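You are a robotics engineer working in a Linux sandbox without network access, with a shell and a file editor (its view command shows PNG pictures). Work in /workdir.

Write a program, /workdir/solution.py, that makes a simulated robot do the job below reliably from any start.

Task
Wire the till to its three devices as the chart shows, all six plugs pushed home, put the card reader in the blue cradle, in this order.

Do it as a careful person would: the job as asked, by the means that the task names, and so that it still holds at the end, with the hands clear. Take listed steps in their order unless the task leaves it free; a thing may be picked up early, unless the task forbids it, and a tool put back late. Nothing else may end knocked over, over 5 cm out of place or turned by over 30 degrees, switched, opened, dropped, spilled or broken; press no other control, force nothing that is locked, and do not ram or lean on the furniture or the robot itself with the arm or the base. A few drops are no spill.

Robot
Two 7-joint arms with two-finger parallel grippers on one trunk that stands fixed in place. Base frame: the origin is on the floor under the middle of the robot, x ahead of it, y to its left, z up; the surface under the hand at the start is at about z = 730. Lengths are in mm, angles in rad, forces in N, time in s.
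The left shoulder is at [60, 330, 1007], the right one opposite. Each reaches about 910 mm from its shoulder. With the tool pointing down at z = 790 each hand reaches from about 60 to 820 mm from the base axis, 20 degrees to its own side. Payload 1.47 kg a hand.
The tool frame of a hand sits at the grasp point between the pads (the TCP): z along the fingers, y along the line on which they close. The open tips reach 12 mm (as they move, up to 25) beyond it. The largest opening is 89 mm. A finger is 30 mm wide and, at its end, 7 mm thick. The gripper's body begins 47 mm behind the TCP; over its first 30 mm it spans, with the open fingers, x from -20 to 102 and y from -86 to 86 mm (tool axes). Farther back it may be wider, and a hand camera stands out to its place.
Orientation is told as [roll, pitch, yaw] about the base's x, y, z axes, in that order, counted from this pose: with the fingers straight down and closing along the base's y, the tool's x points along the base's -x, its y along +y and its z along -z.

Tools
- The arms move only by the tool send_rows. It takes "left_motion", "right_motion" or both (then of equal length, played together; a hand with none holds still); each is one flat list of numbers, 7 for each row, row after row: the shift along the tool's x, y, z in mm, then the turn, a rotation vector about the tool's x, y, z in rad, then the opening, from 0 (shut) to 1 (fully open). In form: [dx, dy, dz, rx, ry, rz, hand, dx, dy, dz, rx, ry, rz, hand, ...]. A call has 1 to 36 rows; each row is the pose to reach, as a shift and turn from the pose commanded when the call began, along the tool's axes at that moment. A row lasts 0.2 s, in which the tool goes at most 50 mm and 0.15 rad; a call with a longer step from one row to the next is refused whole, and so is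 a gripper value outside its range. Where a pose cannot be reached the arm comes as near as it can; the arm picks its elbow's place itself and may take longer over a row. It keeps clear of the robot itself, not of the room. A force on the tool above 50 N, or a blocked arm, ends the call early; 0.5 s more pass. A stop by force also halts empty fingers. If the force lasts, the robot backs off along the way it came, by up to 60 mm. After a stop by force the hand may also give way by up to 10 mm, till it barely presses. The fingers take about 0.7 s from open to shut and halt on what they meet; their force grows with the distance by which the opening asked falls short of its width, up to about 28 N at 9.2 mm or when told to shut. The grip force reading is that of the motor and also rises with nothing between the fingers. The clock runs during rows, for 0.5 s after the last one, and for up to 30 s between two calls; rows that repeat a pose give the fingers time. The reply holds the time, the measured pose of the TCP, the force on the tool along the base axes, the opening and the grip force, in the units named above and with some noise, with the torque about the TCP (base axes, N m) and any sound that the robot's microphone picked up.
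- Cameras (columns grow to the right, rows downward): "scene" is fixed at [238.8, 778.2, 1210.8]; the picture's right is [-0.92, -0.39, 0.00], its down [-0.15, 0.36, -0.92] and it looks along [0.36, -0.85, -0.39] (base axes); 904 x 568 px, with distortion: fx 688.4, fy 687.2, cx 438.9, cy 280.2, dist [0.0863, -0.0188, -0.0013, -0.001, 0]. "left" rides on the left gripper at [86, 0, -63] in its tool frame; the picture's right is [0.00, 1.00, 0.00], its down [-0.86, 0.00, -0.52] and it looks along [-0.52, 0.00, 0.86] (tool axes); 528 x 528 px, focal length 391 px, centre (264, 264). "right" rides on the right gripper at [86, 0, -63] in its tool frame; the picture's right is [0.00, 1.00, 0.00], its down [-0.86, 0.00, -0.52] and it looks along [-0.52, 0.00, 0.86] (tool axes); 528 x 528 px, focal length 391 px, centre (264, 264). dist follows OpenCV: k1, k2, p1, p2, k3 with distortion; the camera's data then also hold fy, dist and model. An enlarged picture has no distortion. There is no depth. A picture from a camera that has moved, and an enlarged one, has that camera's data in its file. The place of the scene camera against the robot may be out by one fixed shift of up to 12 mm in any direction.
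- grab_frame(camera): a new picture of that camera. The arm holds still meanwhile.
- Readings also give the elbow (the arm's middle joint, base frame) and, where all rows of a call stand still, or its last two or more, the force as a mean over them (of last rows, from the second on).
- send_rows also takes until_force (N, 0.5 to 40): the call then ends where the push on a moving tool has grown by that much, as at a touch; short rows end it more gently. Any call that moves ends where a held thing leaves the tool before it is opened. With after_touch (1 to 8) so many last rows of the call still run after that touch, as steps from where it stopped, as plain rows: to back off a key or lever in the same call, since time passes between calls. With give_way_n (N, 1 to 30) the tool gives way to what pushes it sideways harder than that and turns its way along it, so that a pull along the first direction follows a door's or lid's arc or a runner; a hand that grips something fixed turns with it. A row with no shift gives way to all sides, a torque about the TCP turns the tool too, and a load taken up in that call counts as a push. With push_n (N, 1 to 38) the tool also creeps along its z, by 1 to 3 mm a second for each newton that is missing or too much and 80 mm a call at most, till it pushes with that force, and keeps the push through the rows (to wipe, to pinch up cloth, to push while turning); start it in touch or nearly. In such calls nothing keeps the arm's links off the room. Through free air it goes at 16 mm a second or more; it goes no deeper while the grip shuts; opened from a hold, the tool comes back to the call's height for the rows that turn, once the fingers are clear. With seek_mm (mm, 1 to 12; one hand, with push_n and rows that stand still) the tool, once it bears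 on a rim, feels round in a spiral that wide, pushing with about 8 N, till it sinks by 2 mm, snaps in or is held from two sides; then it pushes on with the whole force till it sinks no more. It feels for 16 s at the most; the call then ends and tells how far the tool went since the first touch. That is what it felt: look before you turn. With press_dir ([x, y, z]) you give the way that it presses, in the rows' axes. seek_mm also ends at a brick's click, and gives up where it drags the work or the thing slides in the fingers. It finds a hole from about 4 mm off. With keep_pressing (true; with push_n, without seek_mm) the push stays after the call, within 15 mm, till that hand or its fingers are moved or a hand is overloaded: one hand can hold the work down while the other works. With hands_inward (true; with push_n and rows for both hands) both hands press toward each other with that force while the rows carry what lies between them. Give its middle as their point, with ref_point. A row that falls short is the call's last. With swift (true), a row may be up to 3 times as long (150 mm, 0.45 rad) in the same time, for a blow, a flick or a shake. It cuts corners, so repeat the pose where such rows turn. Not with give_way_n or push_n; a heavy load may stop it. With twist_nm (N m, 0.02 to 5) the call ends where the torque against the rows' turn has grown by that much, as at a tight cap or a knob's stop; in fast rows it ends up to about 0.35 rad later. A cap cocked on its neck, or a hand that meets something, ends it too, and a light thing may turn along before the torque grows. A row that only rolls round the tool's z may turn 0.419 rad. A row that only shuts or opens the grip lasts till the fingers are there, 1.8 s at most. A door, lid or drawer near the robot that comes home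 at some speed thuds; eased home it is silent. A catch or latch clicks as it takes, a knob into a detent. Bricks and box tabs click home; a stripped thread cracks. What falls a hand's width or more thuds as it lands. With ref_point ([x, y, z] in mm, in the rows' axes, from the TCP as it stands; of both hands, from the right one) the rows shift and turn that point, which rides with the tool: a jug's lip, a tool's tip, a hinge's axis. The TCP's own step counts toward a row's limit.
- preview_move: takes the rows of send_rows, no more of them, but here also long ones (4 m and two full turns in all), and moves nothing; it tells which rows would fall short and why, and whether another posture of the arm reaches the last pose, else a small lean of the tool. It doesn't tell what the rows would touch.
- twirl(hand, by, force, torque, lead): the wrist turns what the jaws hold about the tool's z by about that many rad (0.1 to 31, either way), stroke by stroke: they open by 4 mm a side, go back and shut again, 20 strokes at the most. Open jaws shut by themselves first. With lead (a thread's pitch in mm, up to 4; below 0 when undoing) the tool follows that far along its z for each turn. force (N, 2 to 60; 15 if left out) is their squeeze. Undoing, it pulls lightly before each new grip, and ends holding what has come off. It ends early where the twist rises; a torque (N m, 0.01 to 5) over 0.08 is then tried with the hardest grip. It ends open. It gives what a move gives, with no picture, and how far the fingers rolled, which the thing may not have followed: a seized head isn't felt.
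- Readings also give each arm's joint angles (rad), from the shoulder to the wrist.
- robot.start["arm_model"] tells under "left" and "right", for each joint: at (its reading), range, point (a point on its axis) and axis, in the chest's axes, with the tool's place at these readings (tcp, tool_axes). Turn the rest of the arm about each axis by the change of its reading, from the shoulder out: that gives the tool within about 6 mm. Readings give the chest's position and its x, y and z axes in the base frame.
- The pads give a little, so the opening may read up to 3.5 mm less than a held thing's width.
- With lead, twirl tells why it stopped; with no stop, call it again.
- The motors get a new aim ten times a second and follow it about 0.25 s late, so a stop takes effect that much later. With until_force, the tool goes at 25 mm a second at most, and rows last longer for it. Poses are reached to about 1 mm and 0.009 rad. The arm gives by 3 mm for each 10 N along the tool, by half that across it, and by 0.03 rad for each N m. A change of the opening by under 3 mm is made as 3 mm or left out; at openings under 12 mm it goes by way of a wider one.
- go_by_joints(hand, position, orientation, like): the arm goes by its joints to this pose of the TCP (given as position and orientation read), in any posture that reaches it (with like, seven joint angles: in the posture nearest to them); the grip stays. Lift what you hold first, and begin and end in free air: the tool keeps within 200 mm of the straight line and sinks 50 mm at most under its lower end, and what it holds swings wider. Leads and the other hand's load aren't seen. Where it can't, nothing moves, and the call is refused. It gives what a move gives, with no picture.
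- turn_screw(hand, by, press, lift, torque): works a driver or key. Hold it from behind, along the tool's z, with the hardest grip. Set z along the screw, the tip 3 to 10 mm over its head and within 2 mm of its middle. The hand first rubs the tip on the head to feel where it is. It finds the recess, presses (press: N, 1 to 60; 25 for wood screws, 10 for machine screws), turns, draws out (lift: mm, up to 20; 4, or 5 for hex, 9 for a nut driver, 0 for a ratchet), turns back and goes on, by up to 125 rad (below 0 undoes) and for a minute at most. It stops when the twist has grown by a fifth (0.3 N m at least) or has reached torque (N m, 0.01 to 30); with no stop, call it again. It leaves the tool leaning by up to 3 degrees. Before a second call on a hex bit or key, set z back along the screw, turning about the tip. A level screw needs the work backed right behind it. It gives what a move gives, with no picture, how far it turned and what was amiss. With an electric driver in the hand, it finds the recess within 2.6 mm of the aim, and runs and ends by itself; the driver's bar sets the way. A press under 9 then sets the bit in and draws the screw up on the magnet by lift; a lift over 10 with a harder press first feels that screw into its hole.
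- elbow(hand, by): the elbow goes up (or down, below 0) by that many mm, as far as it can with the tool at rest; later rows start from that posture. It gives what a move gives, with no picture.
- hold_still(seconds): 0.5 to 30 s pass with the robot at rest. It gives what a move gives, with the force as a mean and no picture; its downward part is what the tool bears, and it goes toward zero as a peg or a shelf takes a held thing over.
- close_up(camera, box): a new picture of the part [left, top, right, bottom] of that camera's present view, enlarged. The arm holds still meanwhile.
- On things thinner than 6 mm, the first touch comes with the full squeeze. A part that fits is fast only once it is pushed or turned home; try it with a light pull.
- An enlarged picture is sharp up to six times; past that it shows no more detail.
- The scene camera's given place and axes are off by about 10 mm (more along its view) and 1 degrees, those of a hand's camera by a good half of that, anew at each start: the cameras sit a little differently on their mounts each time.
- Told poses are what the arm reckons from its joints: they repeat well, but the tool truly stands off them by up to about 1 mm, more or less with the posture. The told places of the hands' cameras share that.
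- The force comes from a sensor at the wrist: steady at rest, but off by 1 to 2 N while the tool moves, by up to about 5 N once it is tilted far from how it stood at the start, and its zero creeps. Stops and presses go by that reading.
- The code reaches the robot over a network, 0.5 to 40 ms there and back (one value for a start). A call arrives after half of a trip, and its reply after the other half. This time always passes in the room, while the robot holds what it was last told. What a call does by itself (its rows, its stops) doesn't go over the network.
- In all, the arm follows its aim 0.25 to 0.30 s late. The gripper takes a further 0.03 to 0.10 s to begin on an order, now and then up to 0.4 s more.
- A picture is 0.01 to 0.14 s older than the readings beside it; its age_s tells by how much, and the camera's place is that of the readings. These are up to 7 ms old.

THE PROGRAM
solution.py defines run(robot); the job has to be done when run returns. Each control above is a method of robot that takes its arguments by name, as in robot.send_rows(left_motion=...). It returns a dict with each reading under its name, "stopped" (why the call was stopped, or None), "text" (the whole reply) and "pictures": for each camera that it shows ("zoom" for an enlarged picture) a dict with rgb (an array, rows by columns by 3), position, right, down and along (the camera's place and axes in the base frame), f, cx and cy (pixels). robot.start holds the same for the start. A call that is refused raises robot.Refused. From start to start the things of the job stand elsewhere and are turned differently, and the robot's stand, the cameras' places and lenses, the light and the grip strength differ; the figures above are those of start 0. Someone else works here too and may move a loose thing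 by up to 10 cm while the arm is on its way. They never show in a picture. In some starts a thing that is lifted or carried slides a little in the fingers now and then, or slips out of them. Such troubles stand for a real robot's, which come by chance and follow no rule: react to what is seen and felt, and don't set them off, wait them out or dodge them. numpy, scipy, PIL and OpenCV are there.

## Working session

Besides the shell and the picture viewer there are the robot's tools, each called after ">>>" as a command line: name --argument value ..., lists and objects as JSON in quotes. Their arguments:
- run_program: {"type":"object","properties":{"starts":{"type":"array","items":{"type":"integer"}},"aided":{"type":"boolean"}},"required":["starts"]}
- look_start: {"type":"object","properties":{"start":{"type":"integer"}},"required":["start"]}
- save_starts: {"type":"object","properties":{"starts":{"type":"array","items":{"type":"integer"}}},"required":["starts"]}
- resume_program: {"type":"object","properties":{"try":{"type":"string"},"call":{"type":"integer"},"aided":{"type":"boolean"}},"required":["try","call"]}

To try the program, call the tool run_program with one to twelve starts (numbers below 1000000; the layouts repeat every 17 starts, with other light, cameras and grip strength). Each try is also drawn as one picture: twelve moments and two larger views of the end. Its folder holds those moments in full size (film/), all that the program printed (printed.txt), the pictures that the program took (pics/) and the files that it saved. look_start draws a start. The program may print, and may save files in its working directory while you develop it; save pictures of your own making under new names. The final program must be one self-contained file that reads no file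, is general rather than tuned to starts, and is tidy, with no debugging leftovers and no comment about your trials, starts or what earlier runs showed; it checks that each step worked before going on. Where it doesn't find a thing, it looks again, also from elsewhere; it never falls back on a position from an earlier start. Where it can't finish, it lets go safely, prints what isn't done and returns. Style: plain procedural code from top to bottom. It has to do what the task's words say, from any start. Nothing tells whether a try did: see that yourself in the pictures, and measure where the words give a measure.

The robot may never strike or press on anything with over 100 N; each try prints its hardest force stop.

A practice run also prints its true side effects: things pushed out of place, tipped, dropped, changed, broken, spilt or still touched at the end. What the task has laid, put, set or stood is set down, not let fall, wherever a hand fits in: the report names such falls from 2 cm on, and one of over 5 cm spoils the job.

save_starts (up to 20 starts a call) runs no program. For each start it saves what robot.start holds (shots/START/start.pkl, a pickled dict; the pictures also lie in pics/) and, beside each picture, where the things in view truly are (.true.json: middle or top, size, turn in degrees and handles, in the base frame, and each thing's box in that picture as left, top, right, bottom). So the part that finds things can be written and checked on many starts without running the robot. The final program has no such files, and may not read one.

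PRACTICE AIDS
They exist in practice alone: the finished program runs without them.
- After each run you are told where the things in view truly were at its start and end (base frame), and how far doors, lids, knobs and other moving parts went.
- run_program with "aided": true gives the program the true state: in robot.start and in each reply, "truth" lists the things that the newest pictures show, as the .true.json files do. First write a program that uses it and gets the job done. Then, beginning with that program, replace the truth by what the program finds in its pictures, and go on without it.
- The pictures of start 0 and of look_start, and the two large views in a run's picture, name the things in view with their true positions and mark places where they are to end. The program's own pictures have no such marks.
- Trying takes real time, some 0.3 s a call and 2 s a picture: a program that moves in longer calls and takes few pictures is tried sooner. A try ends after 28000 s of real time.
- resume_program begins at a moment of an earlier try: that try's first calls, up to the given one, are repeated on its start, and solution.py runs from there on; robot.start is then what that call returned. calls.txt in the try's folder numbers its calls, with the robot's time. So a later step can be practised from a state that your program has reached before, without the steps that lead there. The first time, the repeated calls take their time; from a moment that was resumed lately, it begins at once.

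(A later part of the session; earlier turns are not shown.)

```bash
cd /workdir && cat src/b_arms.py src/c_camera.py; cat sumlog.py
```

```text
# ---------------------------------------------------------------- arms

def act(control, **arguments):
    state["reply"] = getattr(state["robot"], control)(**arguments)
    state["heard"] += "".join(line for line in state["reply"]["text"].splitlines() if line.startswith("heard"))
    trace(control, arguments)  #D
    return state["reply"]


def tool_pose(hand):
    roll, pitch, yaw = state["reply"][hand + "_orientation"]
    return np.array(state["reply"][hand + "_position"], float), turned(yaw, pitch, roll) @ TOOL_DOWN


def grip_width(hand):
    return state["reply"][hand + "_gripper_width"]


def joint_angles(hand):
    return np.array(state["reply"][hand + "_joint angles"], float)


def arm_chain(hand, joints):
    """The tool's pose, and each joint's place and axis, at these joint angles."""
    start = state["robot"].start
    model = start["arm_model"][hand]
    place, axes = np.array(start["chest position"], float), np.array(start["chest axes"], float).T
    points, directions = [], []
    for point, axis, angle in zip(np.array(model["point"]), np.array(model["axis"]), joints - model["at"]):
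        points.append(place + axes @ point)
        directions.append(axes @ axis)
        axes = axes @ cv2.Rodrigues(axis * angle)[0]
        place = points[-1] - axes @ point
    return (place + axes @ model["tcp"], axes @ np.array(model["tool_axes"]).T), np.array(points), np.array(directions)


def solve_arm(hand, pose, wrist):
    """Joint angles for a tool pose with the last joint near `wrist`, and how strained that posture is."""
    model = state["robot"].start["arm_model"][hand]
    low, high = np.array(model["range"]).T
    azimuth = heading(pose[0] - model["point"][0])
    roll = np.pi + SIDE[hand] * (heading(np.cross(pose[1][:, 1], Z)) - azimuth)
    roll += 2 * np.pi * np.round((wrist - roll) / (2 * np.pi))
    joints = np.clip([-SIDE[hand] * azimuth, 0.4, 0.0, 1.8, 0.0, 1.3, roll], low, high)
    for _ in range(40):
        reached, points, directions = arm_chain(hand, joints)
        error = np.r_[pose[0] - reached[0], 300 * cv2.Rodrigues(pose[1] @ reached[1].T)[0].ravel()]
        slope = np.r_[np.cross(directions, reached[0] - points).T, 300 * directions.T]
        cramp = joints - np.clip(joints, low + 0.4, high - 0.4)
        strain = np.r_[0.5 * joints[2], 3 * cramp]
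        easing = np.r_[0.5 * np.eye(7)[[2]], 3 * np.diag(cramp != 0), 0.5 * np.eye(7)]
        step = np.linalg.lstsq(np.r_[slope / 10, easing], np.r_[error / 10, -strain, np.zeros(7)], rcond=None)[0]
        joints = np.clip(joints + step / max(1.0, np.abs(step).max() / 0.4), low, high)
        if np.abs(step).max() < 0.004:
            break
    stretch = 2.5 * max(1.05 - joints[3], 0.0)
    return joints, np.linalg.norm(strain) + stretch if np.linalg.norm(error) < 2 else np.inf


def path_strain(hand, poses, wrist):
    """The posture at the first pose and the worst strain along the poses."""
    first, worst = None, 0.0
    for pose in poses:
        joints, strain = solve_arm(hand, pose, wrist)
        first, worst, wrist = joints if first is None else first, max(worst, strain), joints[6]
        if worst > MOST_STRAIN:
            return first, np.inf
    return first, worst


def row_to(hand, pose):
    shift, axes = compose(inverse(tool_pose(hand)), pose)
    return np.r_[shift, cv2.Rodrigues(axes)[0].ravel()]


def move(hand, pose, opening=None, step=45.0, rest=0, **options):
    """A straight move of the tool, with the fingers going to `opening`; tells whether it got there."""
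    if opening is not None:
        state["opening"][hand] = opening
    whole = row_to(hand, pose)
    count = int(np.clip(np.ceil(max(np.linalg.norm(whole[:3]) / step, np.linalg.norm(whole[3:]) / 0.12)), 1, 36 - rest))
    shares = [(row + 1) / count for row in range(count)] + [1.0] * rest
    rows = [float(value) for share in shares for value in (*(whole * share), state["opening"][hand] / FULL_OPENING)]
    reply = act("send_rows", **{hand + "_motion": rows}, **options)
    place, axes = tool_pose(hand)
    return not reply["stopped"] and np.linalg.norm(place - pose[0]) < 4 and angle_between(axes, pose[1]) < 0.04


def set_fingers(hand, opening):
    state["opening"][hand] = opening
    act("send_rows", **{hand + "_motion": [0.0] * 6 + [opening / FULL_OPENING]})
    return grip_width(hand)


def overhead(pose):
    """The pose raised, and drawn back, to where the hand is over everything on the counter."""
    rise = max(state["table"] + TRAVEL_HEIGHT - pose[0][2], 0.0)
    return shifted(pose, np.array([-0.5 * rise, 0.0, rise]))


def swing(hand, pose, wrist=None):
    """Bring an empty hand to a pose from above, by its joints."""
    if tool_pose(hand)[0][2] < state["table"] + TRAVEL_HEIGHT - 10:
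        move(hand, overhead(tool_pose(hand)))
    above, now = overhead(pose), joint_angles(hand)[6]
    postures = [solve_arm(hand, above, side) for side in ((-2.5, 2.5) if wrist is None else (wrist,))]
    joints = min(postures, key=lambda posture: posture[1] + 0.1 * abs(posture[0][6] - now))[0]
    orientation = Rotation.from_matrix(above[1] @ TOOL_DOWN).as_euler("xyz")
    for detour in (False, True):
        try:
            if detour:
                move(hand, (resting_place(hand), tool_pose(hand)[1]))
            act("go_by_joints", hand=hand, position=above[0].tolist(), orientation=orientation.tolist(), like=joints.tolist())
            break
        except state["robot"].Refused as refusal:
            print('refused', hand, above[0].round(), refusal)  #D
            if detour:
                return False
    return move(hand, pose)


def resting_place(hand):
    return np.array([320.0, SIDE[hand] * 520.0, 1060.0])


def rest(hand):
    """Take a hand out of the way, without unwinding its wrist."""
    if np.linalg.norm(tool_pose(hand)[0] - resting_place(hand)) > 20:
        wrist = np.sign(joint_angles(hand)[6])
        swing(hand, (resting_place(hand), tool_axes(SIDE[hand] * (0.63 - 0.4 * wrist))), 2.5 * wrist)


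def travel(hand, pose, wrist=None):
    """Bring an empty hand to a pose, fingers wide open, with the other hand out of its way."""
    rest("left" if hand == "right" else "right")
    state["busy"], state["opening"][hand] = hand, FULL_OPENING
    return swing(hand, pose, wrist)


# ---------------------------------------------------------------- cameras

def mounted(pose, fix):
    """A camera's told pose with its mounting error (mm, mrad) taken out."""
    return nudged(pose, np.r_[fix[:3], fix[3:6] / 1000])


def as_view(hand, picture):
    left, _, right = np.linalg.svd(np.array([picture["right"], picture["down"], picture["along"]]).T)
    rgb = picture["rgb"].astype(np.float32)
    return {"hand": hand, "rgb": rgb, "grey": rgb.mean(axis=2), "f": picture["f"],
            "centre": np.array([picture["cx"], picture["cy"]]) - 0.5,
            "told": (np.array(picture["position"], float), left @ right)}


def look(hand, spot=None, size=None):
    """A picture from a hand at rest; with `spot`, an enlarged one of `size` mm round that point."""
    act("hold_still", seconds=0.5)
    if spot is None:
        return as_view(hand, state["robot"].grab_frame(camera=hand)["pictures"][hand])
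    lens = state["lens"][hand]
    pose = mounted(compose(tool_pose(hand), (CAMERA_PLACE, CAMERA_AXES)), state["camera_fix"][hand])
    limit = min(lens["rgb"].shape[:2])
    half = min(lens["f"] * size / 2 / np.linalg.norm(spot - pose[0]), limit / 2)
    middle = np.clip(pixels(lens, spot, pose), half, limit - half)
    box = np.round(np.r_[middle - half, middle + half]).clip(0, limit).tolist()
    return as_view(hand, state["robot"].close_up(camera=hand, box=box)["pictures"]["zoom"])


def looking_at(target, distance, elevation, yaw):
    """The tool pose whose camera looks down at a point."""
    axes = tool_axes(yaw, np.arctan2(CAMERA_AXES[2, 2], -CAMERA_AXES[0, 2]) - elevation)
    return target - axes @ (distance * CAMERA_AXES[:, 2] + CAMERA_PLACE), axes


def camera_pose(view):
    return mounted(view["told"], state["camera_fix"][view["hand"]])


def pixels(view, points, pose=None):
    place, axes = pose or camera_pose(view)
    local = (points - place) @ axes
    return view["centre"] + view["f"] * local[..., :2] / np.maximum(local[..., 2:], 1.0)


def rays(view, spots):
    flat = (spots - view["centre"]) / view["f"]
    return unit(np.concatenate([flat, np.ones_like(flat[..., :1])], axis=-1) @ camera_pose(view)[1].T)


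def along_sight(view, point, height):
    """The shift along the camera's line of sight that takes a point to this height."""
    sight = point - camera_pose(view)[0]
    return sight * (height - point[2]) / sight[2]


def sample(image, spots):
    spots = spots.astype(np.float32)
    return cv2.remap(image, spots[..., 0], spots[..., 1], cv2.INTER_LINEAR)


def in_picture(view, spots, margin=2):
    return np.all((spots >= margin) & (spots < np.array(view["rgb"].shape[1::-1]) - 1 - margin), axis=-1)


def finger_outline(view, fix):
    """Ends and outward normals of the fingers' edges in the picture."""
    pose = mounted((CAMERA_PLACE, CAMERA_AXES), fix)
    ends = pixels(view, np.concatenate([FINGER_EDGES, FINGER_EDGES * [1, -1, 1]]), pose)
    inner = pixels(view, np.repeat([[3.0, 46.0, 0.0], [3.0, -46.0, 0.0]], len(FINGER_EDGES), axis=0), pose)
    normals = unit(ends[:, 1] - ends[:, 0])[:, ::-1] * [1, -1]
    return ends, normals * np.sign(np.sum(normals * (ends.mean(axis=1) - inner), axis=1))[:, None]


def rough_mounting(view, backdrop):
    """The camera's shift that puts the fingers' outline between dark and bright."""
    def contrast(fix):
        ends, normals = finger_outline(view, fix)
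        outside, inside = (sample(backdrop, np.clip(ends + side * normals[:, None], 0, len(backdrop) - 1)) for side in (7, -7))
        return np.log((outside + 20) / (inside + 20)).sum()

    shifts = itertools.product(np.arange(-16.0, 17, 2), np.arange(-16.0, 17, 2), np.arange(-24.0, 25, 3))
    return max((np.r_[shift, np.zeros(4)] for shift in shifts), key=contrast)


def calibrate_camera(views):
    """Mounting error of a hand camera from where the open fingers stand in its pictures, or None."""
    brightest = np.sort([view["grey"] for view in views], axis=0)[-2:].mean(axis=0)
    brightest = cv2.GaussianBlur(brightest, (0, 0), 0.7)
    fix = rough_mounting(views[0], cv2.GaussianBlur(brightest, (0, 0), 3.0))
    for reach in (16, 10, 6, 5):
        ends, normals = finger_outline(views[0], fix)
        steps = np.arange(-reach, reach, 0.25)
        found = []
        for edge, ((start, end), normal) in enumerate(zip(ends, normals)):
            lines = np.linspace(start, end, int(np.linalg.norm(end - start) / 2) + 2)[:, None] + steps[:, None] * normal
            profiles = sample(brightest, np.clip(lines, 0, len(brightest) - 1))
            slopes = ndimage.gaussian_filter1d(profiles, 2.5, axis=1, order=1)
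            peaks = np.argmax(slopes / (ndimage.minimum_filter1d(profiles, 17, axis=1) + 15), axis=1)
            for line, slope, peak in zip(lines, slopes, peaks):
                if slope[peak] > 0.5 and 10 < peak < len(steps) - 11 and in_picture(views[0], line[peak], 4):
                    weights = np.maximum(slope[peak - 10:peak + 11] - 0.3 * slope[peak], 0)
                    found.append([edge, *(weights @ line[peak - 10:peak + 11] / weights.sum())])
        if len(found) < 30:
            return None
        edges, spots = np.array(found)[:, 0].astype(int), np.array(found)[:, 1:]

        def misfit(trial):
            ends, normals = finger_outline(views[0], trial)
            across = np.sum((spots - ends[edges, 0]) * normals[edges], axis=1) - trial[6]
            return np.r_[across, trial / [4, 4, 8, 8, 8, 8, 0.2] * reach / 25]

        fix = least_squares(misfit, fix, loss="soft_l1", f_scale=reach / 25).x
    return fix[:6] if np.sum(np.abs(misfit(fix)) < 0.5) > 90 and np.abs(fix).max() < 45 else None


import sys,re,glob
for d in sorted(glob.glob(f'runs/{sys.argv[1]}_start*'),key=lambda d:int(d.split('start')[1])):
    out=[];cur=''
    for l in open(d+'/log.txt'):
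        if l.startswith('DO'):
            m=re.match(r"DO (\w+) (\w*) ?(?:\('(\w+)', '(\w+)'\))? ?(left|right) \[ ?(.*?)\]",l); st=[float(x) for x in m[6].split()]
            cur=m[1].split('_')[0][:4]+(':'+m[3][0].upper()+m[4][0] if m[3] else ':rd')+m[5][0].upper()+('^' if st[1]>4 and m[3] else '')+('' if (st[0]==-7 and st[2]==.17 and not st[3]) or not m[3] else '*')
        elif l.startswith('  try') and not l.rstrip().endswith(' 0 0'): cur+='+'
        elif 'heard' in l and 'snap' not in l: cur+='<'+re.search(r"heard: ([^']*)",l)[1]+'>'
        elif l.startswith('RESULT'): out.append(cur+('' if 'True' in l else '!FAIL')); cur=''
        elif l.startswith('SCENE') and l.split()[1]!='3': out.append('S'+l.split()[1])
        elif l.startswith(('refused','Not done','The robot')): out.append(l[:30])
    print(d.split('start')[1],' '.join(out))
```

```bash
cd /workdir && for s in 55 66 64; do echo == $s; grep -E "^(DO|RESULT|SCENE|  series|  covering)" runs/012_start$s/log.txt | cut -c1-210; done
```

```text
== 55
  covering {'y<b': 3.3}
SCENE 3 [('b', -156, 240, 7, 33, 1.92), ('b', -59, 89, 7, 33, 1.92), ('r', -5, -416, 7, 16, 1.92), ('r', -54, -243, 7, 16, 1.92), ('y', -37, -47, 7, -1, 1.95), ('y', -36, 170, 7, -2, 1.95)]
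DO shift_reader   right [ 0.   12.83  0.    0.  ] [ 560. -406.  744.] [ 535. -470.  743.] call 50
RESULT True
  covering {'y<b': 3.1}
SCENE 3 [('b', -156, 239, 7, 33, 1.92), ('b', -59, 89, 7, 33, 1.92), ('r', -54, -243, 7, 17, 1.94), ('r', -5, -416, 7, 15, 1.92), ('y', -36, -47, 7, -1, 1.95), ('y', -36, 170, 7, -2, 1.95)]
  series 8.34 B1 B2(-190,180) Y1(-100,90) R2(-100,-300) Y2(-190,-180) R1 R2 Y1 B2 Y2 {(2, 0)}
DO insert_plug blue ('blue', 'printer') left [-7.    1.2   0.17  0.  ] [498. 240. 736.]  call 83
RESULT True
  covering {'y<b': 3.5}
SCENE 3 [('b', -58, 96, 8, -3, 1.91), ('r', -53, -244, 8, 17, 1.93), ('r', -4, -416, 8, 15, 1.92), ('y', -36, -47, 8, -1, 1.95), ('y', -36, 171, 8, -2, 1.95)]
  series 7.8 B2(-190,180) Y1(-100,90) R2(-100,-300) Y2(-190,-180) R1 R2 Y1 B2 Y2 {(2, 0)}
DO shift_plug blue ('blue', 'till') right [-7.    1.2   0.17  0.  ] [596.  96. 737.] [464. 180. 736.] call 146
RESULT True
  covering {}
SCENE 3 [('b', -189, 176, 8, -27, 1.93), ('r', -53, -243, 8, 17, 1.94), ('r', -4, -416, 8, 15, 1.92), ('y', -36, -47, 8, -1, 1.95), ('y', -35, 170, 8, -2, 1.95)]
  series 6.25 Y1(-100,90) R2(-100,-300) Y2(-190,-180) R1 R2 Y1 B2 Y2 set()
DO shift_plug red ('red', 'cradle') right [-7.    1.2   0.17  0.  ] [ 649. -416.  737.] [ 554. -300.  736.] call 180
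RESULT True
  covering {}
SCENE 3 [('b', -189, 175, 8, -27, 1.94), ('r', -54, -248, 8, 9, 1.93), ('r', -96, -300, 8, 20, 1.87), ('y', -36, -48, 8, -1, 1.95), ('y', -35, 170, 8, -2, 1.95)]
DO shift_reader   right [ 0.   12.87  0.    0.  ] [ 492. -421.  745.] [ 489. -455.  743.] call 216
RESULT True
  covering {}
SCENE 3 [('b', -189, 175, 8, -27, 1.94), ('r', -57, -244, 8, 2, 1.95), ('r', -98, -300, 8, 32, 1.79), ('y', -37, -47, 8, -1, 1.95), ('y', -35, 170, 8, -2, 1.95)]
  series 5.65 Y2(-190,-150) R1 R2 Y1 B2 Y2 set()
DO shift_plug yellow ('yellow', 'scanner') left [-7.    1.2   0.17  0.  ] [617. -47. 737.] [ 464. -150.  736.] call 249
RESULT True
  covering {}
SCENE 3 [('b', -189, 175, 8, -27, 1.93), ('r', -57, -244, 8, 2, 1.95), ('r', -98, -299, 8, 33, 1.84), ('y', -188, -150, 8, -20, 1.95), ('y', -72, 124, 8, 21, 1.95)]
  series 3.45 R1 R2 Y1 B2 Y2 set()
DO insert_plug red ('red', 'till') right [-7.    1.2   0.17  0.  ] [ 596. -243.  737.]  call 283
RESULT True
  covering {}
SCENE 3 [('b', -191, 175, 8, -27, 1.92), ('r', -94, -246, 9, -87, 1.92), ('y', -189, -150, 8, -20, 1.95), ('y', -74, 124, 8, 21, 1.95)]
  series 1.14 R2 Y1 B2 Y2 set()
DO insert_plug red ('red', 'cradle') right [-7.    1.2   0.17  0.  ] [ 561. -245.  738.]  call 347
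RESULT False
  covering {}
SCENE 3 [('b', -192, 176, 8, -27, 1.93), ('y', -190, -150, 8, -20, 1.9), ('y', -75, 124, 8, 21, 1.95)]
DO insert_plug red ('red', 'cradle') right [-7.   17.7   0.17  0.  ] [ 638. -214.  754.]  call 520
RESULT False
  covering {}
SCENE 3 [('b', -192, 175, 8, -27, 1.93), ('r', -45, -210, 8, -36, 1.8), ('y', -190, -149, 8, -20, 1.9), ('y', -75, 124, 8, 21, 1.95)]
  series 1.44 R2 Y1 B2 Y2 set()
DO insert_plug red ('red', 'cradle') right [-7.    1.2   0.17  0.  ] [ 612. -210.  737.]  call 571
RESULT False
  covering {}
SCENE 3 [('b', -193, 176, 8, -27, 1.93), ('y', -191, -150, 8, -20, 1.9), ('y', -76, 124, 8, 21, 1.95)]
DO insert_plug red ('red', 'cradle') right [-7.   17.7   0.17  0.  ] [ 637. -214.  754.]  call 744
RESULT False
  covering {}
SCENE 3 [('b', -193, 175, 8, -27, 1.93), ('r', -42, -206, 8, -56, 1.86), ('y', -191, -149, 8, -20, 1.9), ('y', -76, 124, 8, 21, 1.95)]
  series 4.11 R2(-100,-120) R2 Y1 Y2 B2 set()
DO shift_plug yellow ('yellow', 'scanner') left [-7.    1.2   0.17  0.  ] [ 466. -149.  737.] [ 467. -210.  736.] call 796
RESULT True
  covering {}
SCENE 3 [('b', -193, 175, 8, -27, 1.93), ('r', -42, -206, 8, -54, 1.85), ('y', -187, -211, 8, -17, 1.95), ('y', -107, 86, 8, 32, 1.95)]
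  series 2.11 R2(-100,-180) R2 Y1 B2 Y2 set()
DO shift_plug yellow ('yellow', 'till') left [-7.    1.2   0.17  0.  ] [550.  86. 737.] [557.  90. 736.] call 829
RESULT True
  covering {}
SCENE 3 [('b', -193, 176, 8, -27, 1.93), ('r', -42, -206, 8, -56, 1.84), ('y', -187, -206, 8, -40, 1.95), ('y', -101, 91, 8, -1, 1.95)]
  series 2.06 R2(-100,-180) R2 Y1 B2 Y2 set()
DO shift_plug red ('red', 'cradle') right [0.   5.2  0.12 0.  ] [ 615. -206.  737.] [ 557. -150.  736.] call 864
RESULT False
  covering {}
SCENE 3 [('b', -193, 176, 8, -27, 1.93), ('r', -42, -206, 8, -56, 1.8), ('y', -187, -206, 8, -40, 1.95), ('y', -101, 91, 8, -1, 1.95)]
  series 3.0 R2(-87,-140)~ R2 Y1 B2 Y2 set()
DO pull_plug red ('red', 'cradle') right [0.  0.3 0.  0. ] [ 615. -206.  737.] [ 570. -139.  737.] call 883
RESULT True
  covering {}
SCENE 3 [('b', -193, 175, 8, -27, 1.94), ('r', -93, -161, 8, -52, 1.87), ('y', -187, -205, 8, -40, 1.95), ('y', -101, 91, 8, 0, 1.95)]
  series 0.0 R2 Y1 B2 Y2 set()
DO insert_plug red ('red', 'cradle') right [-7.    1.2   0.17  0.  ] [ 564. -161.  737.]  call 916
RESULT False
  covering {}
SCENE 3 [('b', -193, 176, 8, -27, 1.94), ('y', -188, -205, 8, -40, 1.95), ('y', -101, 91, 8, 0, 1.95)]
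DO insert_plug red ('red', 'cradle') right [-7.   17.7   0.17  0.  ] [ 638. -214.  754.]  call 1088
RESULT False
  covering {}
SCENE 3 [('b', -193, 175, 8, -27, 1.94), ('r', -45, -209, 8, -58, 1.88), ('y', -187, -205, 8, -40, 1.95), ('y', -101, 91, 8, 0, 1.95)]
  series 4.0 R2(-87,-141)~ R2 Y1 B2 Y2 set()
DO pull_plug red ('red', 'cradle') right [0.  0.3 0.  0. ] [ 613. -209.  737.] [ 571. -141.  737.] call 1141
RESULT True
  covering {}
SCENE 3 [('b', -193, 176, 8, -27, 1.93), ('r', -81, -144, 8, -36, 1.91), ('y', -188, -206, 8, -40, 1.95), ('y', -102, 91, 8, -1, 1.95)]
  series 0.0 R2 Y1 B2 Y2 set()
DO insert_plug red ('red', 'cradle') right [-7.    1.2   0.17  0.  ] [ 576. -143.  737.]  call 1174
RESULT False
  covering {}
SCENE 3 [('b', -193, 176, 8, -27, 1.93), ('r', -110, -212, 8, -26, 1.89), ('y', -188, -205, 8, -40, 1.95), ('y', -102, 91, 8, 0, 1.95)]
  series 3.06 R2 Y1 B2 Y2(-145,-240) Y2 set()
DO insert_plug red ('red', 'cradle') right [-7.    1.2   0.17  0.  ] [ 548. -211.  737.]  call 1344
RESULT False
  covering {}
SCENE 3 [('b', -193, 175, 8, -27, 1.93), ('r', -112, -208, 8, -37, 1.91), ('y', -189, -205, 8, -41, 1.95), ('y', -102, 91, 8, 0, 1.95)]
  series 5.01 R2(-100,-210) R2 Y1 B2 Y2 set()
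DO shift_plug red ('red', 'cradle') left [0.   5.2  0.12 0.  ] [ 546. -207.  737.] [ 558. -180.  736.] call 1383
RESULT True
  covering {}
SCENE 3 [('b', -194, 176, 8, -27, 1.92), ('r', -101, -179, 8, 0, 1.95), ('y', -189, -205, 8, -41, 1.95), ('y', -102, 91, 8, 0, 1.95)]
  series 0.0 R2 Y1 B2 Y2 set()
DO insert_plug red ('red', 'cradle') right [-7.    1.2   0.17  0.  ] [ 557. -178.  737.]  call 1414
RESULT False
  covering {}
SCENE 3 [('b', -193, 176, 10, -27, 1.94), ('r', -110, -210, 10, -23, 1.93), ('y', -188, -205, 10, -40, 1.95), ('y', -102, 92, 10, -1, 1.95)]
  series 0.0 R2 Y1 B2 Y2 set()
DO insert_plug red ('red', 'cradle') right [-7.    1.2   0.17  0.  ] [ 547. -210.  739.]  call 1451
RESULT False
  covering {}
SCENE 3 [('b', -192, 176, 10, -27, 1.93), ('r', -107, -210, 10, -20, 2.0), ('y', -187, -205, 10, -40, 1.95), ('y', -101, 92, 10, 0, 1.95)]
  series 0.0 R2 Y1 B2 Y2 set()
DO insert_plug red ('red', 'cradle') right [-7.    1.2   0.17  0.  ] [ 548. -209.  739.]  call 1624
RESULT False
  covering {}
SCENE 3 [('b', -191, 176, 10, -27, 1.93), ('r', -109, -210, 10, -20, 1.95), ('y', -186, -205, 10, -41, 1.95), ('y', -100, 92, 10, 0, 1.95)]
  series 0.0 R2 Y1 B2 Y2 set()
DO shift_plug blue ('blue', 'till') right [-7.    1.2   0.17  0.  ] [464. 176. 739.] [465. 150. 736.] call 1800
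RESULT True
  covering {}
SCENE 3 [('b', -187, 150, 10, -32, 1.93), ('r', -108, -210, 10, -20, 1.94), ('y', -187, -205, 10, -40, 1.95), ('y', -100, 92, 10, 0, 1.95)]
  series 0.0 R2 Y1 B2 Y2 set()
DO shift_plug yellow ('yellow', 'till') left [-7.    1.2   0.17  0.  ] [555.  93. 739.] [510.  90. 736.] call 1835
RESULT True
  covering {}
SCENE 3 [('b', -186, 149, 8, -32, 1.93), ('r', -108, -210, 8, -20, 2.0), ('y', -186, -204, 8, -41, 1.95), ('y', -145, 91, 8, 0, 1.95)]
  series 0.02 R2 Y1 B2 Y2 set()
DO insert_plug red ('red', 'cradle') right [-7.    1.2   0.17  0.  ] [ 547. -210.  737.]  call 1868
RESULT True
  covering {}
SCENE 3 [('b', -186, 150, 10, -32, 1.94), ('y', -186, -205, 10, -41, 1.95), ('y', -145, 92, 10, 0, 1.95)]
  series 0.0 Y1 B2 Y2 set()
DO insert_plug yellow ('yellow', 'till') left [-7.    1.2   0.17  0.  ] [510.  92. 739.]  call 1952
RESULT True
  covering {'r<y': 4.7}
SCENE 3 [('b', -185, 149, 8, -32, 1.94), ('y', -185, -211, 8, -10, 1.95)]
  series 0.0 B2 Y2 {(1, 2)}
DO insert_plug blue ('blue', 'till') right [-7.    1.2   0.17  0.  ] [469. 150. 737.]  call 2020
RESULT True
  covering {'r<y': 4.0}
SCENE 3 [('y', -187, -211, 8, -10, 1.95)]
  series 0.0 Y2 {(1, 2)}
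DO insert_plug yellow ('yellow', 'scanner') right [-7.    1.2   0.17  0.  ] [ 468. -211.  737.]  call 2083
RESULT True
  covering {'r<y': 6.1, 'y<r': 0.1}
SCENE 3 []
DO cradle_reader   right [ 0.   11.5   0.17  0.  ] [ 486. -453.  741.]  call 2150
RESULT True
  covering {'r<y': 5.3}
SCENE 3 []
== 66
  covering {'b<y': 14.7}
SCENE 3 [('b', 50, 203, 7, 36, 1.9), ('b', -62, 344, 7, 38, 1.89), ('r', -91, -320, 7, -1, 1.95), ('r', -87, -140, 7, -1, 1.95), ('y', -17, 179, 7, -40, 1.95), ('y', -140, -5, 7, -36, 1.93)]
DO shift_reader   right [-0.   12.88  0.    1.  ] [ 576. -294.  744.] [ 571. -385.  743.] call 50
RESULT True
  covering {'b<y': 19.1}
SCENE 3 [('b', -63, 344, 7, 38, 1.98), ('b', 50, 203, 7, 36, 1.91), ('r', -90, -320, 7, -1, 1.95), ('r', -87, -140, 7, -1, 1.95), ('y', -17, 179, 7, -40, 1.95), ('y', -140, -5, 7, -36, 1.94)]
  series 6.83 Y1(-145,120) R1 Y2(-190,-210) R2 Y1 B2 B1 Y2 {(0, 2)}
DO insert_plug red ('red', 'till') left [-7.    1.2   0.17  0.  ] [619. -40. 736.]  call 83
RESULT True
  covering {'b<y': 15.1}
SCENE 3 [('b', -62, 344, 8, 38, 1.98), ('b', 50, 203, 9, 36, 1.89), ('r', -98, -279, 9, -50, 1.95), ('y', -17, 179, 9, -40, 1.95), ('y', -139, -4, 9, -36, 1.93)]
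  series 6.15 Y1(-145,120) Y2(-190,-210) R2 Y1 B2 B1 Y2 {(0, 2)}
DO shift_plug yellow ('yellow', 'till') left [-7.    1.2   0.17  0.  ] [688. 280. 738.] [560. 220. 737.] call 147
RESULT True
  covering {}
SCENE 3 [('b', 50, 203, 9, 36, 1.89), ('b', -62, 343, 8, 38, 1.89), ('r', -98, -279, 9, -50, 1.94), ('y', -148, 122, 8, -41, 1.95), ('y', -140, -4, 9, -35, 1.93)]
  series 5.24 Y2(-190,-210) Y1(-100,60) R2 Y1 Y2 B2 B1 set()
DO shift_plug yellow ('yellow', 'scanner') right [-7.    1.2   0.17  0.  ] [566.  96. 738.] [ 515. -110.  737.] call 183
RESULT True
  covering {}
SCENE 3 [('b', -63, 343, 9, 38, 1.98), ('b', 49, 203, 9, 36, 1.91), ('r', -98, -278, 9, -51, 1.95), ('y', -188, -211, 9, -13, 1.95), ('y', -150, 103, 9, 38, 1.95)]
  series 0.06 R2 Y1 B2 B1 Y2 set()
DO insert_plug red ('red', 'cradle') right [-7.    1.2   0.17  0.  ] [ 607. -178.  738.]  call 216
RESULT True
  covering {}
SCENE 3 [('b', -62, 344, 9, 38, 1.98), ('b', 50, 203, 9, 36, 1.89), ('y', -188, -211, 9, -14, 1.94), ('y', -150, 103, 9, 39, 1.95)]
  series 0.06 Y1 B2 B1 Y2 set()
DO insert_plug yellow ('yellow', 'till') left [-7.    1.2   0.17  0.  ] [555. 203. 738.]  call 282
RESULT True
  covering {'r<y': 5.0}
SCENE 3 [('b', -62, 344, 8, 38, 1.97), ('b', 50, 203, 8, 36, 1.9), ('y', -187, -211, 8, -10, 1.95)]
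  series 0.0 B2 B1 Y2 {(1, 2)}
DO insert_plug yellow ('yellow', 'scanner') right [-7.    1.2   0.17  0.  ] [ 518. -111.  737.]  call 349
RESULT True
  covering {'r<y': 7.8}
SCENE 3 [('b', -61, 344, 9, 38, 1.93), ('b', 51, 203, 9, 36, 1.86)]
  series 0.0 B2 B1 {(1, 2)}
DO insert_plug blue ('blue', 'till') left [-7.    1.2   0.33  0.  ] [755. 303. 738.]  call 415
RESULT True
  covering {'r<y': 5.0}
SCENE 3 [('b', -63, 342, 8, 34, 1.86)]
  series 0.0 B1 {(1, 2)}
DO insert_plug blue ('blue', 'printer') left [-7.    1.2   0.17  0.  ] [640. 442. 737.]  call 478
RESULT True
  covering {'r<y': 4.5}
SCENE 3 []
DO cradle_reader   right [-0.   11.5   0.33  1.  ] [ 571. -386.  743.]  call 543
RESULT False
  covering {'r<y': 7.4}
SCENE 3 []
DO cradle_reader   right [-0.   55.32  0.33  1.  ] [ 740. -113.  789.]  call 586
RESULT False
  covering {'r<y': 7.6}
SCENE 3 []
DO cradle_reader   right [-0.   49.96  0.33  1.  ] [ 750. -116.  783.]  call 622
RESULT False
  covering {'r<y': 7.2}
SCENE 9 [('r', -35, -213, 9, -1, 0.0)]
DO shift_reader   right [ 0.   56.69  0.    0.  ] [ 710. -111.  790.] [ 599. -385.  743.] call 706
RESULT True
  covering {'r<y': 7.6}
SCENE 3 []
DO insert_plug red ('red', 'cradle') right [-7.   17.7   0.17  0.  ] [ 690. -115.  754.]  call 747
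RESULT False
  covering {'r<y': 7.0}
SCENE 3 [('r', -37, -209, 9, -7, 1.93)]
DO insert_plug yellow ('yellow', 'till') right [-7.   17.7   0.17  0.  ] [689.  26. 754.]  call 826
RESULT True
  covering {'r<y': 5.0}
SCENE 3 [('r', -38, -211, 9, -8, 1.93)]
DO insert_plug blue ('blue', 'till') left [-7.   17.7   0.17  0.  ] [689. 175. 754.]  call 884
RESULT True
  covering {'r<y': 7.0}
SCENE 3 [('r', -37, -209, 9, -8, 1.93)]
DO insert_plug red ('red', 'till') left [-7.   17.7   0.17  0.  ] [689. 100. 754.]  call 941
RESULT True
  covering {'r<y': 4.0}
SCENE 3 [('r', -37, -209, 9, -7, 1.93)]
DO insert_plug blue ('blue', 'printer') left [-7.   17.7   0.17  0.  ] [689. 390. 754.]  call 1001
RESULT True
  covering {'r<y': 4.6}
SCENE 3 [('r', -37, -209, 9, -8, 1.93)]
DO insert_plug yellow ('yellow', 'scanner') right [-7.   17.7   0.17  0.  ] [ 688. -245.  754.]  call 1059
RESULT True
  covering {'r<y': 5.0}
SCENE 3 [('r', -38, -211, 9, -7, 1.93)]
  series 0.98 R2 {(1, 2)}
DO insert_plug red ('red', 'cradle') right [-7.    1.2   0.17  0.  ] [ 666. -111.  738.]  call 1114
RESULT True
  covering {'r<y': 8.0}
SCENE 3 []
DO cradle_reader   right [ 0.   11.5   0.33  0.  ] [ 598. -386.  744.]  call 1180
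RESULT True
  covering {'r<y': 5.9}
SCENE 3 []
== 64
  covering {'y<r': 14.0}
SCENE 3 [('b', -83, 259, 7, -18, 1.91), ('b', -144, 88, 7, -21, 1.94), ('r', -128, -121, 7, 22, 1.95), ('r', -59, -288, 7, 22, 1.95), ('y', 43, -144, 7, 23, 1.87), ('y', -60, 53, 7, 29, 1.9)]
DO shift_reader   right [ 0.   12.16  0.    0.  ] [ 611. -277.  744.] [ 601. -321.  743.] call 50
RESULT True
  covering {'y<r': 12.8}
SCENE 3 [('b', -84, 259, 7, -18, 1.84), ('b', -144, 89, 7, -20, 1.94), ('r', -127, -122, 7, 22, 1.95), ('r', -60, -289, 7, 21, 1.95), ('y', 44, -145, 7, 18, 1.87), ('y', -59, 53, 7, 29, 1.95)]
  series 7.21 R1(-190,-60) R2 Y1 R1 Y2(-66,-145)~ B2 B1 Y2 {(2, 1)}
DO shift_plug red ('red', 'till') left [-7.    1.2   0.17  0.  ] [579.  28. 736.] [516.  89. 737.] call 83
RESULT True
  covering {}
SCENE 3 [('b', -83, 259, 8, -18, 1.9), ('b', -144, 89, 8, -21, 1.94), ('r', -186, -57, 8, 20, 1.95), ('r', -84, -265, 8, -7, 1.94), ('y', 41, -143, 8, 22, 1.9), ('y', -61, 53, 8, 29, 1.95)]
  series 5.71 Y1 B2 R1 R2(-190,-180) Y2(-99,-143)~ B1 Y2 R2 set()
DO insert_plug yellow ('yellow', 'till') left [-7.    1.2   0.17  0.  ] [645. 202. 737.]  call 116
RESULT True
  covering {}
SCENE 3 [('b', -83, 259, 8, -18, 1.95), ('b', -143, 89, 8, -21, 1.94), ('r', -185, -56, 8, 20, 1.95), ('r', -83, -265, 8, -8, 1.95), ('y', 41, -143, 8, 28, 1.93)]
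  series 4.93 B1 R2(-100,-240) B2 R1 Y2(-69,-143)~ R2 Y2 set()
DO shift_plug red ('red', 'cradle') right [-7.    1.2   0.17  0.  ] [ 622. -116.  737.] [605. -91. 737.] call 184
RESULT True
  covering {}
SCENE 3 [('b', -83, 259, 8, -18, 1.9), ('b', -143, 89, 8, -21, 1.94), ('r', -183, -57, 8, 22, 1.94), ('r', -100, -239, 8, 8, 1.94), ('y', 43, -144, 8, 23, 1.84)]
  series 6.21 B1 R2(-145,-240) B2 R1 Y2(-67,-144)~ R2 Y2 set()
DO shift_plug red ('red', 'cradle') left [-7.    1.2   0.17  0.  ] [605. -90. 737.] [560. -91. 737.] call 217
RESULT True
  covering {}
SCENE 3 [('b', -83, 259, 8, -18, 1.91), ('b', -143, 89, 8, -21, 1.94), ('r', -184, -57, 8, 20, 1.95), ('r', -144, -240, 8, 9, 1.92), ('y', 41, -144, 8, 25, 1.88)]
  series 7.38 B2 R1(-100,0) B1 Y2(-84,-144)~ R2 Y2 R1 set()
DO shift_plug red ('red', 'till') right [-7.    1.2   0.17  0.  ] [521.  93. 737.] [605. 149. 737.] call 250
RESULT True
  covering {}
SCENE 3 [('b', -83, 259, 8, -18, 1.95), ('b', -143, 89, 8, -21, 1.94), ('r', -142, -236, 8, -22, 1.94), ('r', -99, 0, 8, 2, 1.93), ('y', 43, -145, 8, 24, 1.94)]
  series 3.67 R1 B2 Y2(-67,-145)~ B1 R2 Y2 set()
DO insert_plug red ('red', 'till') left [-7.    1.2   0.17  0.  ] [607. 150. 738.]  call 283
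RESULT True
  covering {}
SCENE 3 [('b', -82, 259, 8, -18, 1.92), ('b', -143, 89, 8, -21, 1.95), ('r', -141, -234, 8, -41, 1.94), ('y', 42, -143, 8, 25, 1.94)]
  series 4.76 B2 Y2(-83,-143)~ B1 R2 Y2 set()
DO insert_plug blue ('blue', 'printer') left [-7.    1.2   0.17  0.  ] [623. 408. 737.]  call 347
RESULT True
  covering {}
SCENE 3 [('b', -142, 90, 8, -29, 1.94), ('r', -140, -234, 8, -41, 1.94), ('y', 43, -143, 8, 24, 1.88)]
  series 4.64 Y2(-82,-143)~ R2 Y2 B2 set()
DO insert_plug blue ('blue', 'till') left [-7.    1.2   0.17  0.  ] [562. 239. 737.]  call 412
RESULT True
  covering {}
SCENE 3 [('r', -139, -234, 8, -41, 1.94), ('y', 42, -143, 9, 26, 1.93)]
  series 5.07 Y2(-83,-143)~ R2 Y2 set()
DO shift_plug red ('red', 'cradle') right [-7.    1.2   0.17  0.  ] [564. -84. 737.] [604. -91. 737.] call 477
RESULT True
  covering {}
SCENE 3 [('r', -100, -240, 8, -32, 1.94), ('y', 44, -144, 8, 26, 1.88)]
  series 3.69 Y2(-66,-144)~ R2 Y2 set()
DO pull_plug yellow ('yellow', 'scanner') left [0.   0.3  0.12 0.  ] [748.   5. 738.] [638.   5. 738.] call 510
RESULT True
  covering {}
SCENE 3 [('r', -124, -253, 8, -43, 1.94), ('y', -65, -150, 8, 41, 1.95)]
  series 4.89 Y2(-190,-300) R2 Y2 set()
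DO shift_plug yellow ('yellow', 'scanner') left [-7.    1.2   0.17  0.  ] [639.  -0. 737.] [ 514. -151.  737.] call 541
RESULT True
  covering {'r<y': 6.9}
SCENE 3 [('r', -124, -253, 8, -43, 1.93), ('y', -187, -300, 8, -33, 1.94)]
  series 1.26 R2 Y2 {(1, 2)}
DO insert_plug red ('red', 'cradle') right [-7.    1.2   0.17  0.  ] [ 580. -104.  737.]  call 577
RESULT True
  covering {'r<y': 9.8}
SCENE 3 [('y', -187, -300, 8, -34, 1.94)]
  series 0.0 Y2 {(1, 2)}
DO insert_plug yellow ('yellow', 'scanner') right [-7.    1.2   0.17  0.  ] [ 517. -151.  737.]  call 640
RESULT True
  covering {'r<y': 9.0}
SCENE 3 []
DO cradle_reader   right [-0.   11.5   0.48  1.  ] [ 601. -320.  744.]  call 708
RESULT False
  covering {'r<y': 10.2}
SCENE 3 []
DO cradle_reader   right [-0.   40.18  0.48  1.  ] [794. -58. 773.]  call 753
RESULT False
  covering {'r<y': 9.0}
SCENE 3 []
DO cradle_reader   right [-0.   39.84  0.48  1.  ] [794. -59. 773.]  call 782
RESULT False
  covering {'r<y': 8.0}
SCENE 3 []
DO cradle_reader   left [22.   40.13  0.48  1.  ] [794. -58. 773.]  call 811
RESULT False
  covering {'r<y': 11.3}
SCENE 3 []
DO cradle_reader   right [-0.   43.84  0.48  1.  ] [791. -56. 777.]  call 838
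RESULT False
  covering {'r<y': 9.4}
SCENE 3 []
DO cradle_reader   left [22.   40.22  0.48  1.  ] [795. -57. 773.]  call 865
RESULT False
  covering {'r<y': 11.3}
SCENE 3 []
DO cradle_reader   right [-0.   39.33  0.48  1.  ] [795. -56. 773.]  call 892
RESULT False
  covering {'r<y': 9.0}
SCENE 3 []
DO cradle_reader   left [22.   40.14  0.48  1.  ] [796. -57. 773.]  call 919
RESULT False
  covering {'r<y': 10.4}
SCENE 3 []
DO cradle_reader   right [-0.   44.5   0.48  1.  ] [791. -56. 778.]  call 946
RESULT False
  covering {'r<y': 9.0}
SCENE 3 []
DO cradle_reader   left [22.   40.11  0.48  1.  ] [796. -57. 773.]  call 973
RESULT False
  covering {'r<y': 9.8}
SCENE 3 []
DO cradle_reader   right [-0.   39.79  0.48  1.  ] [795. -56. 773.]  call 1000
RESULT False
  covering {'r<y': 9.0}
SCENE 3 []
DO cradle_reader   left [22.   40.25  0.48  1.  ] [796. -58. 774.]  call 1027
RESULT False
  covering {'r<y': 11.1}
SCENE 3 []
DO cradle_reader   right [-0.   43.9   0.48  1.  ] [791. -56. 777.]  call 1054
RESULT False
  covering {'r<y': 9.0}
SCENE 3 []
DO cradle_reader   left [22.   40.06  0.48  1.  ] [795. -57. 773.]  call 1081
RESULT False
  covering {'r<y': 12.0}
SCENE 3 []
DO cradle_reader   right [-0.   44.4   0.48  1.  ] [791. -55. 778.]  call 1108
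RESULT False
  covering {'r<y': 8.8}
SCENE 3 []
DO cradle_reader   left [22.   40.55  0.48  1.  ] [795. -56. 774.]  call 1135
RESULT False
  covering {'r<y': 11.1}
SCENE 3 []
DO cradle_reader   right [-0.   43.93  0.48  1.  ] [791. -55. 777.]  call 1162
RESULT False
  covering {'r<y': 9.0}
SCENE 3 []
DO cradle_reader   left [22.   40.45  0.48  1.  ] [794. -56. 774.]  call 1189
RESULT False
  covering {'r<y': 11.0}
SCENE 3 []
DO cradle_reader   right [-0.   44.34  0.48  1.  ] [791. -54. 778.]  call 1216
RESULT False
  covering {'r<y': 9.0}
SCENE 3 []
DO cradle_reader   left [22.   40.15  0.48  1.  ] [795. -55. 773.]  call 1243
RESULT False
  covering {'r<y': 10.8}
SCENE 3 []
DO cradle_reader   right [-0.   44.49  0.48  1.  ] [791. -54. 778.]  call 1270
RESULT False
  covering {'r<y': 9.0}
SCENE 3 []
DO cradle_reader   left [22.   40.    0.48  1.  ] [797. -55. 773.]  call 1297
RESULT False
  covering {'r<y': 9.2}
SCENE 3 []
DO cradle_reader   right [-0.   39.8   0.48  1.  ] [796. -54. 773.]  call 1324
RESULT False
  covering {'r<y': 9.0}
SCENE 3 []
DO cradle_reader   left [22.   40.66  0.48  1.  ] [796. -55. 774.]  call 1351
RESULT False
  covering {'r<y': 10.2}
SCENE 3 []
DO cradle_reader   right [-0.   39.77  0.48  1.  ] [795. -54. 773.]  call 1378
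RESULT False
  covering {'r<y': 8.9}
SCENE 3 []
DO cradle_reader   left [22.   40.56  0.48  1.  ] [796. -54. 774.]  call 1405
RESULT False
  covering {'r<y': 9.0}
SCENE 3 []
DO cradle_reader   right [-0.   39.98  0.48  1.  ] [796. -54. 773.]  call 1432
RESULT False
  covering {'r<y': 9.3}
SCENE 3 []
DO cradle_reader   left [22.   40.38  0.48  1.  ] [797. -55. 774.]  call 1459
RESULT False
  covering {'r<y': 11.1}
SCENE 3 []
DO cradle_reader   right [-0.   39.57  0.48  1.  ] [796. -54. 773.]  call 1486
RESULT False
  covering {'r<y': 9.0}
SCENE 3 []
DO cradle_reader   left [22.   40.53  0.48  1.  ] [796. -55. 774.]  call 1513
RESULT False
  covering {'r<y': 11.1}
SCENE 3 []
DO cradle_reader   right [-0.   39.12  0.48  1.  ] [796. -54. 772.]  call 1540
RESULT False
```

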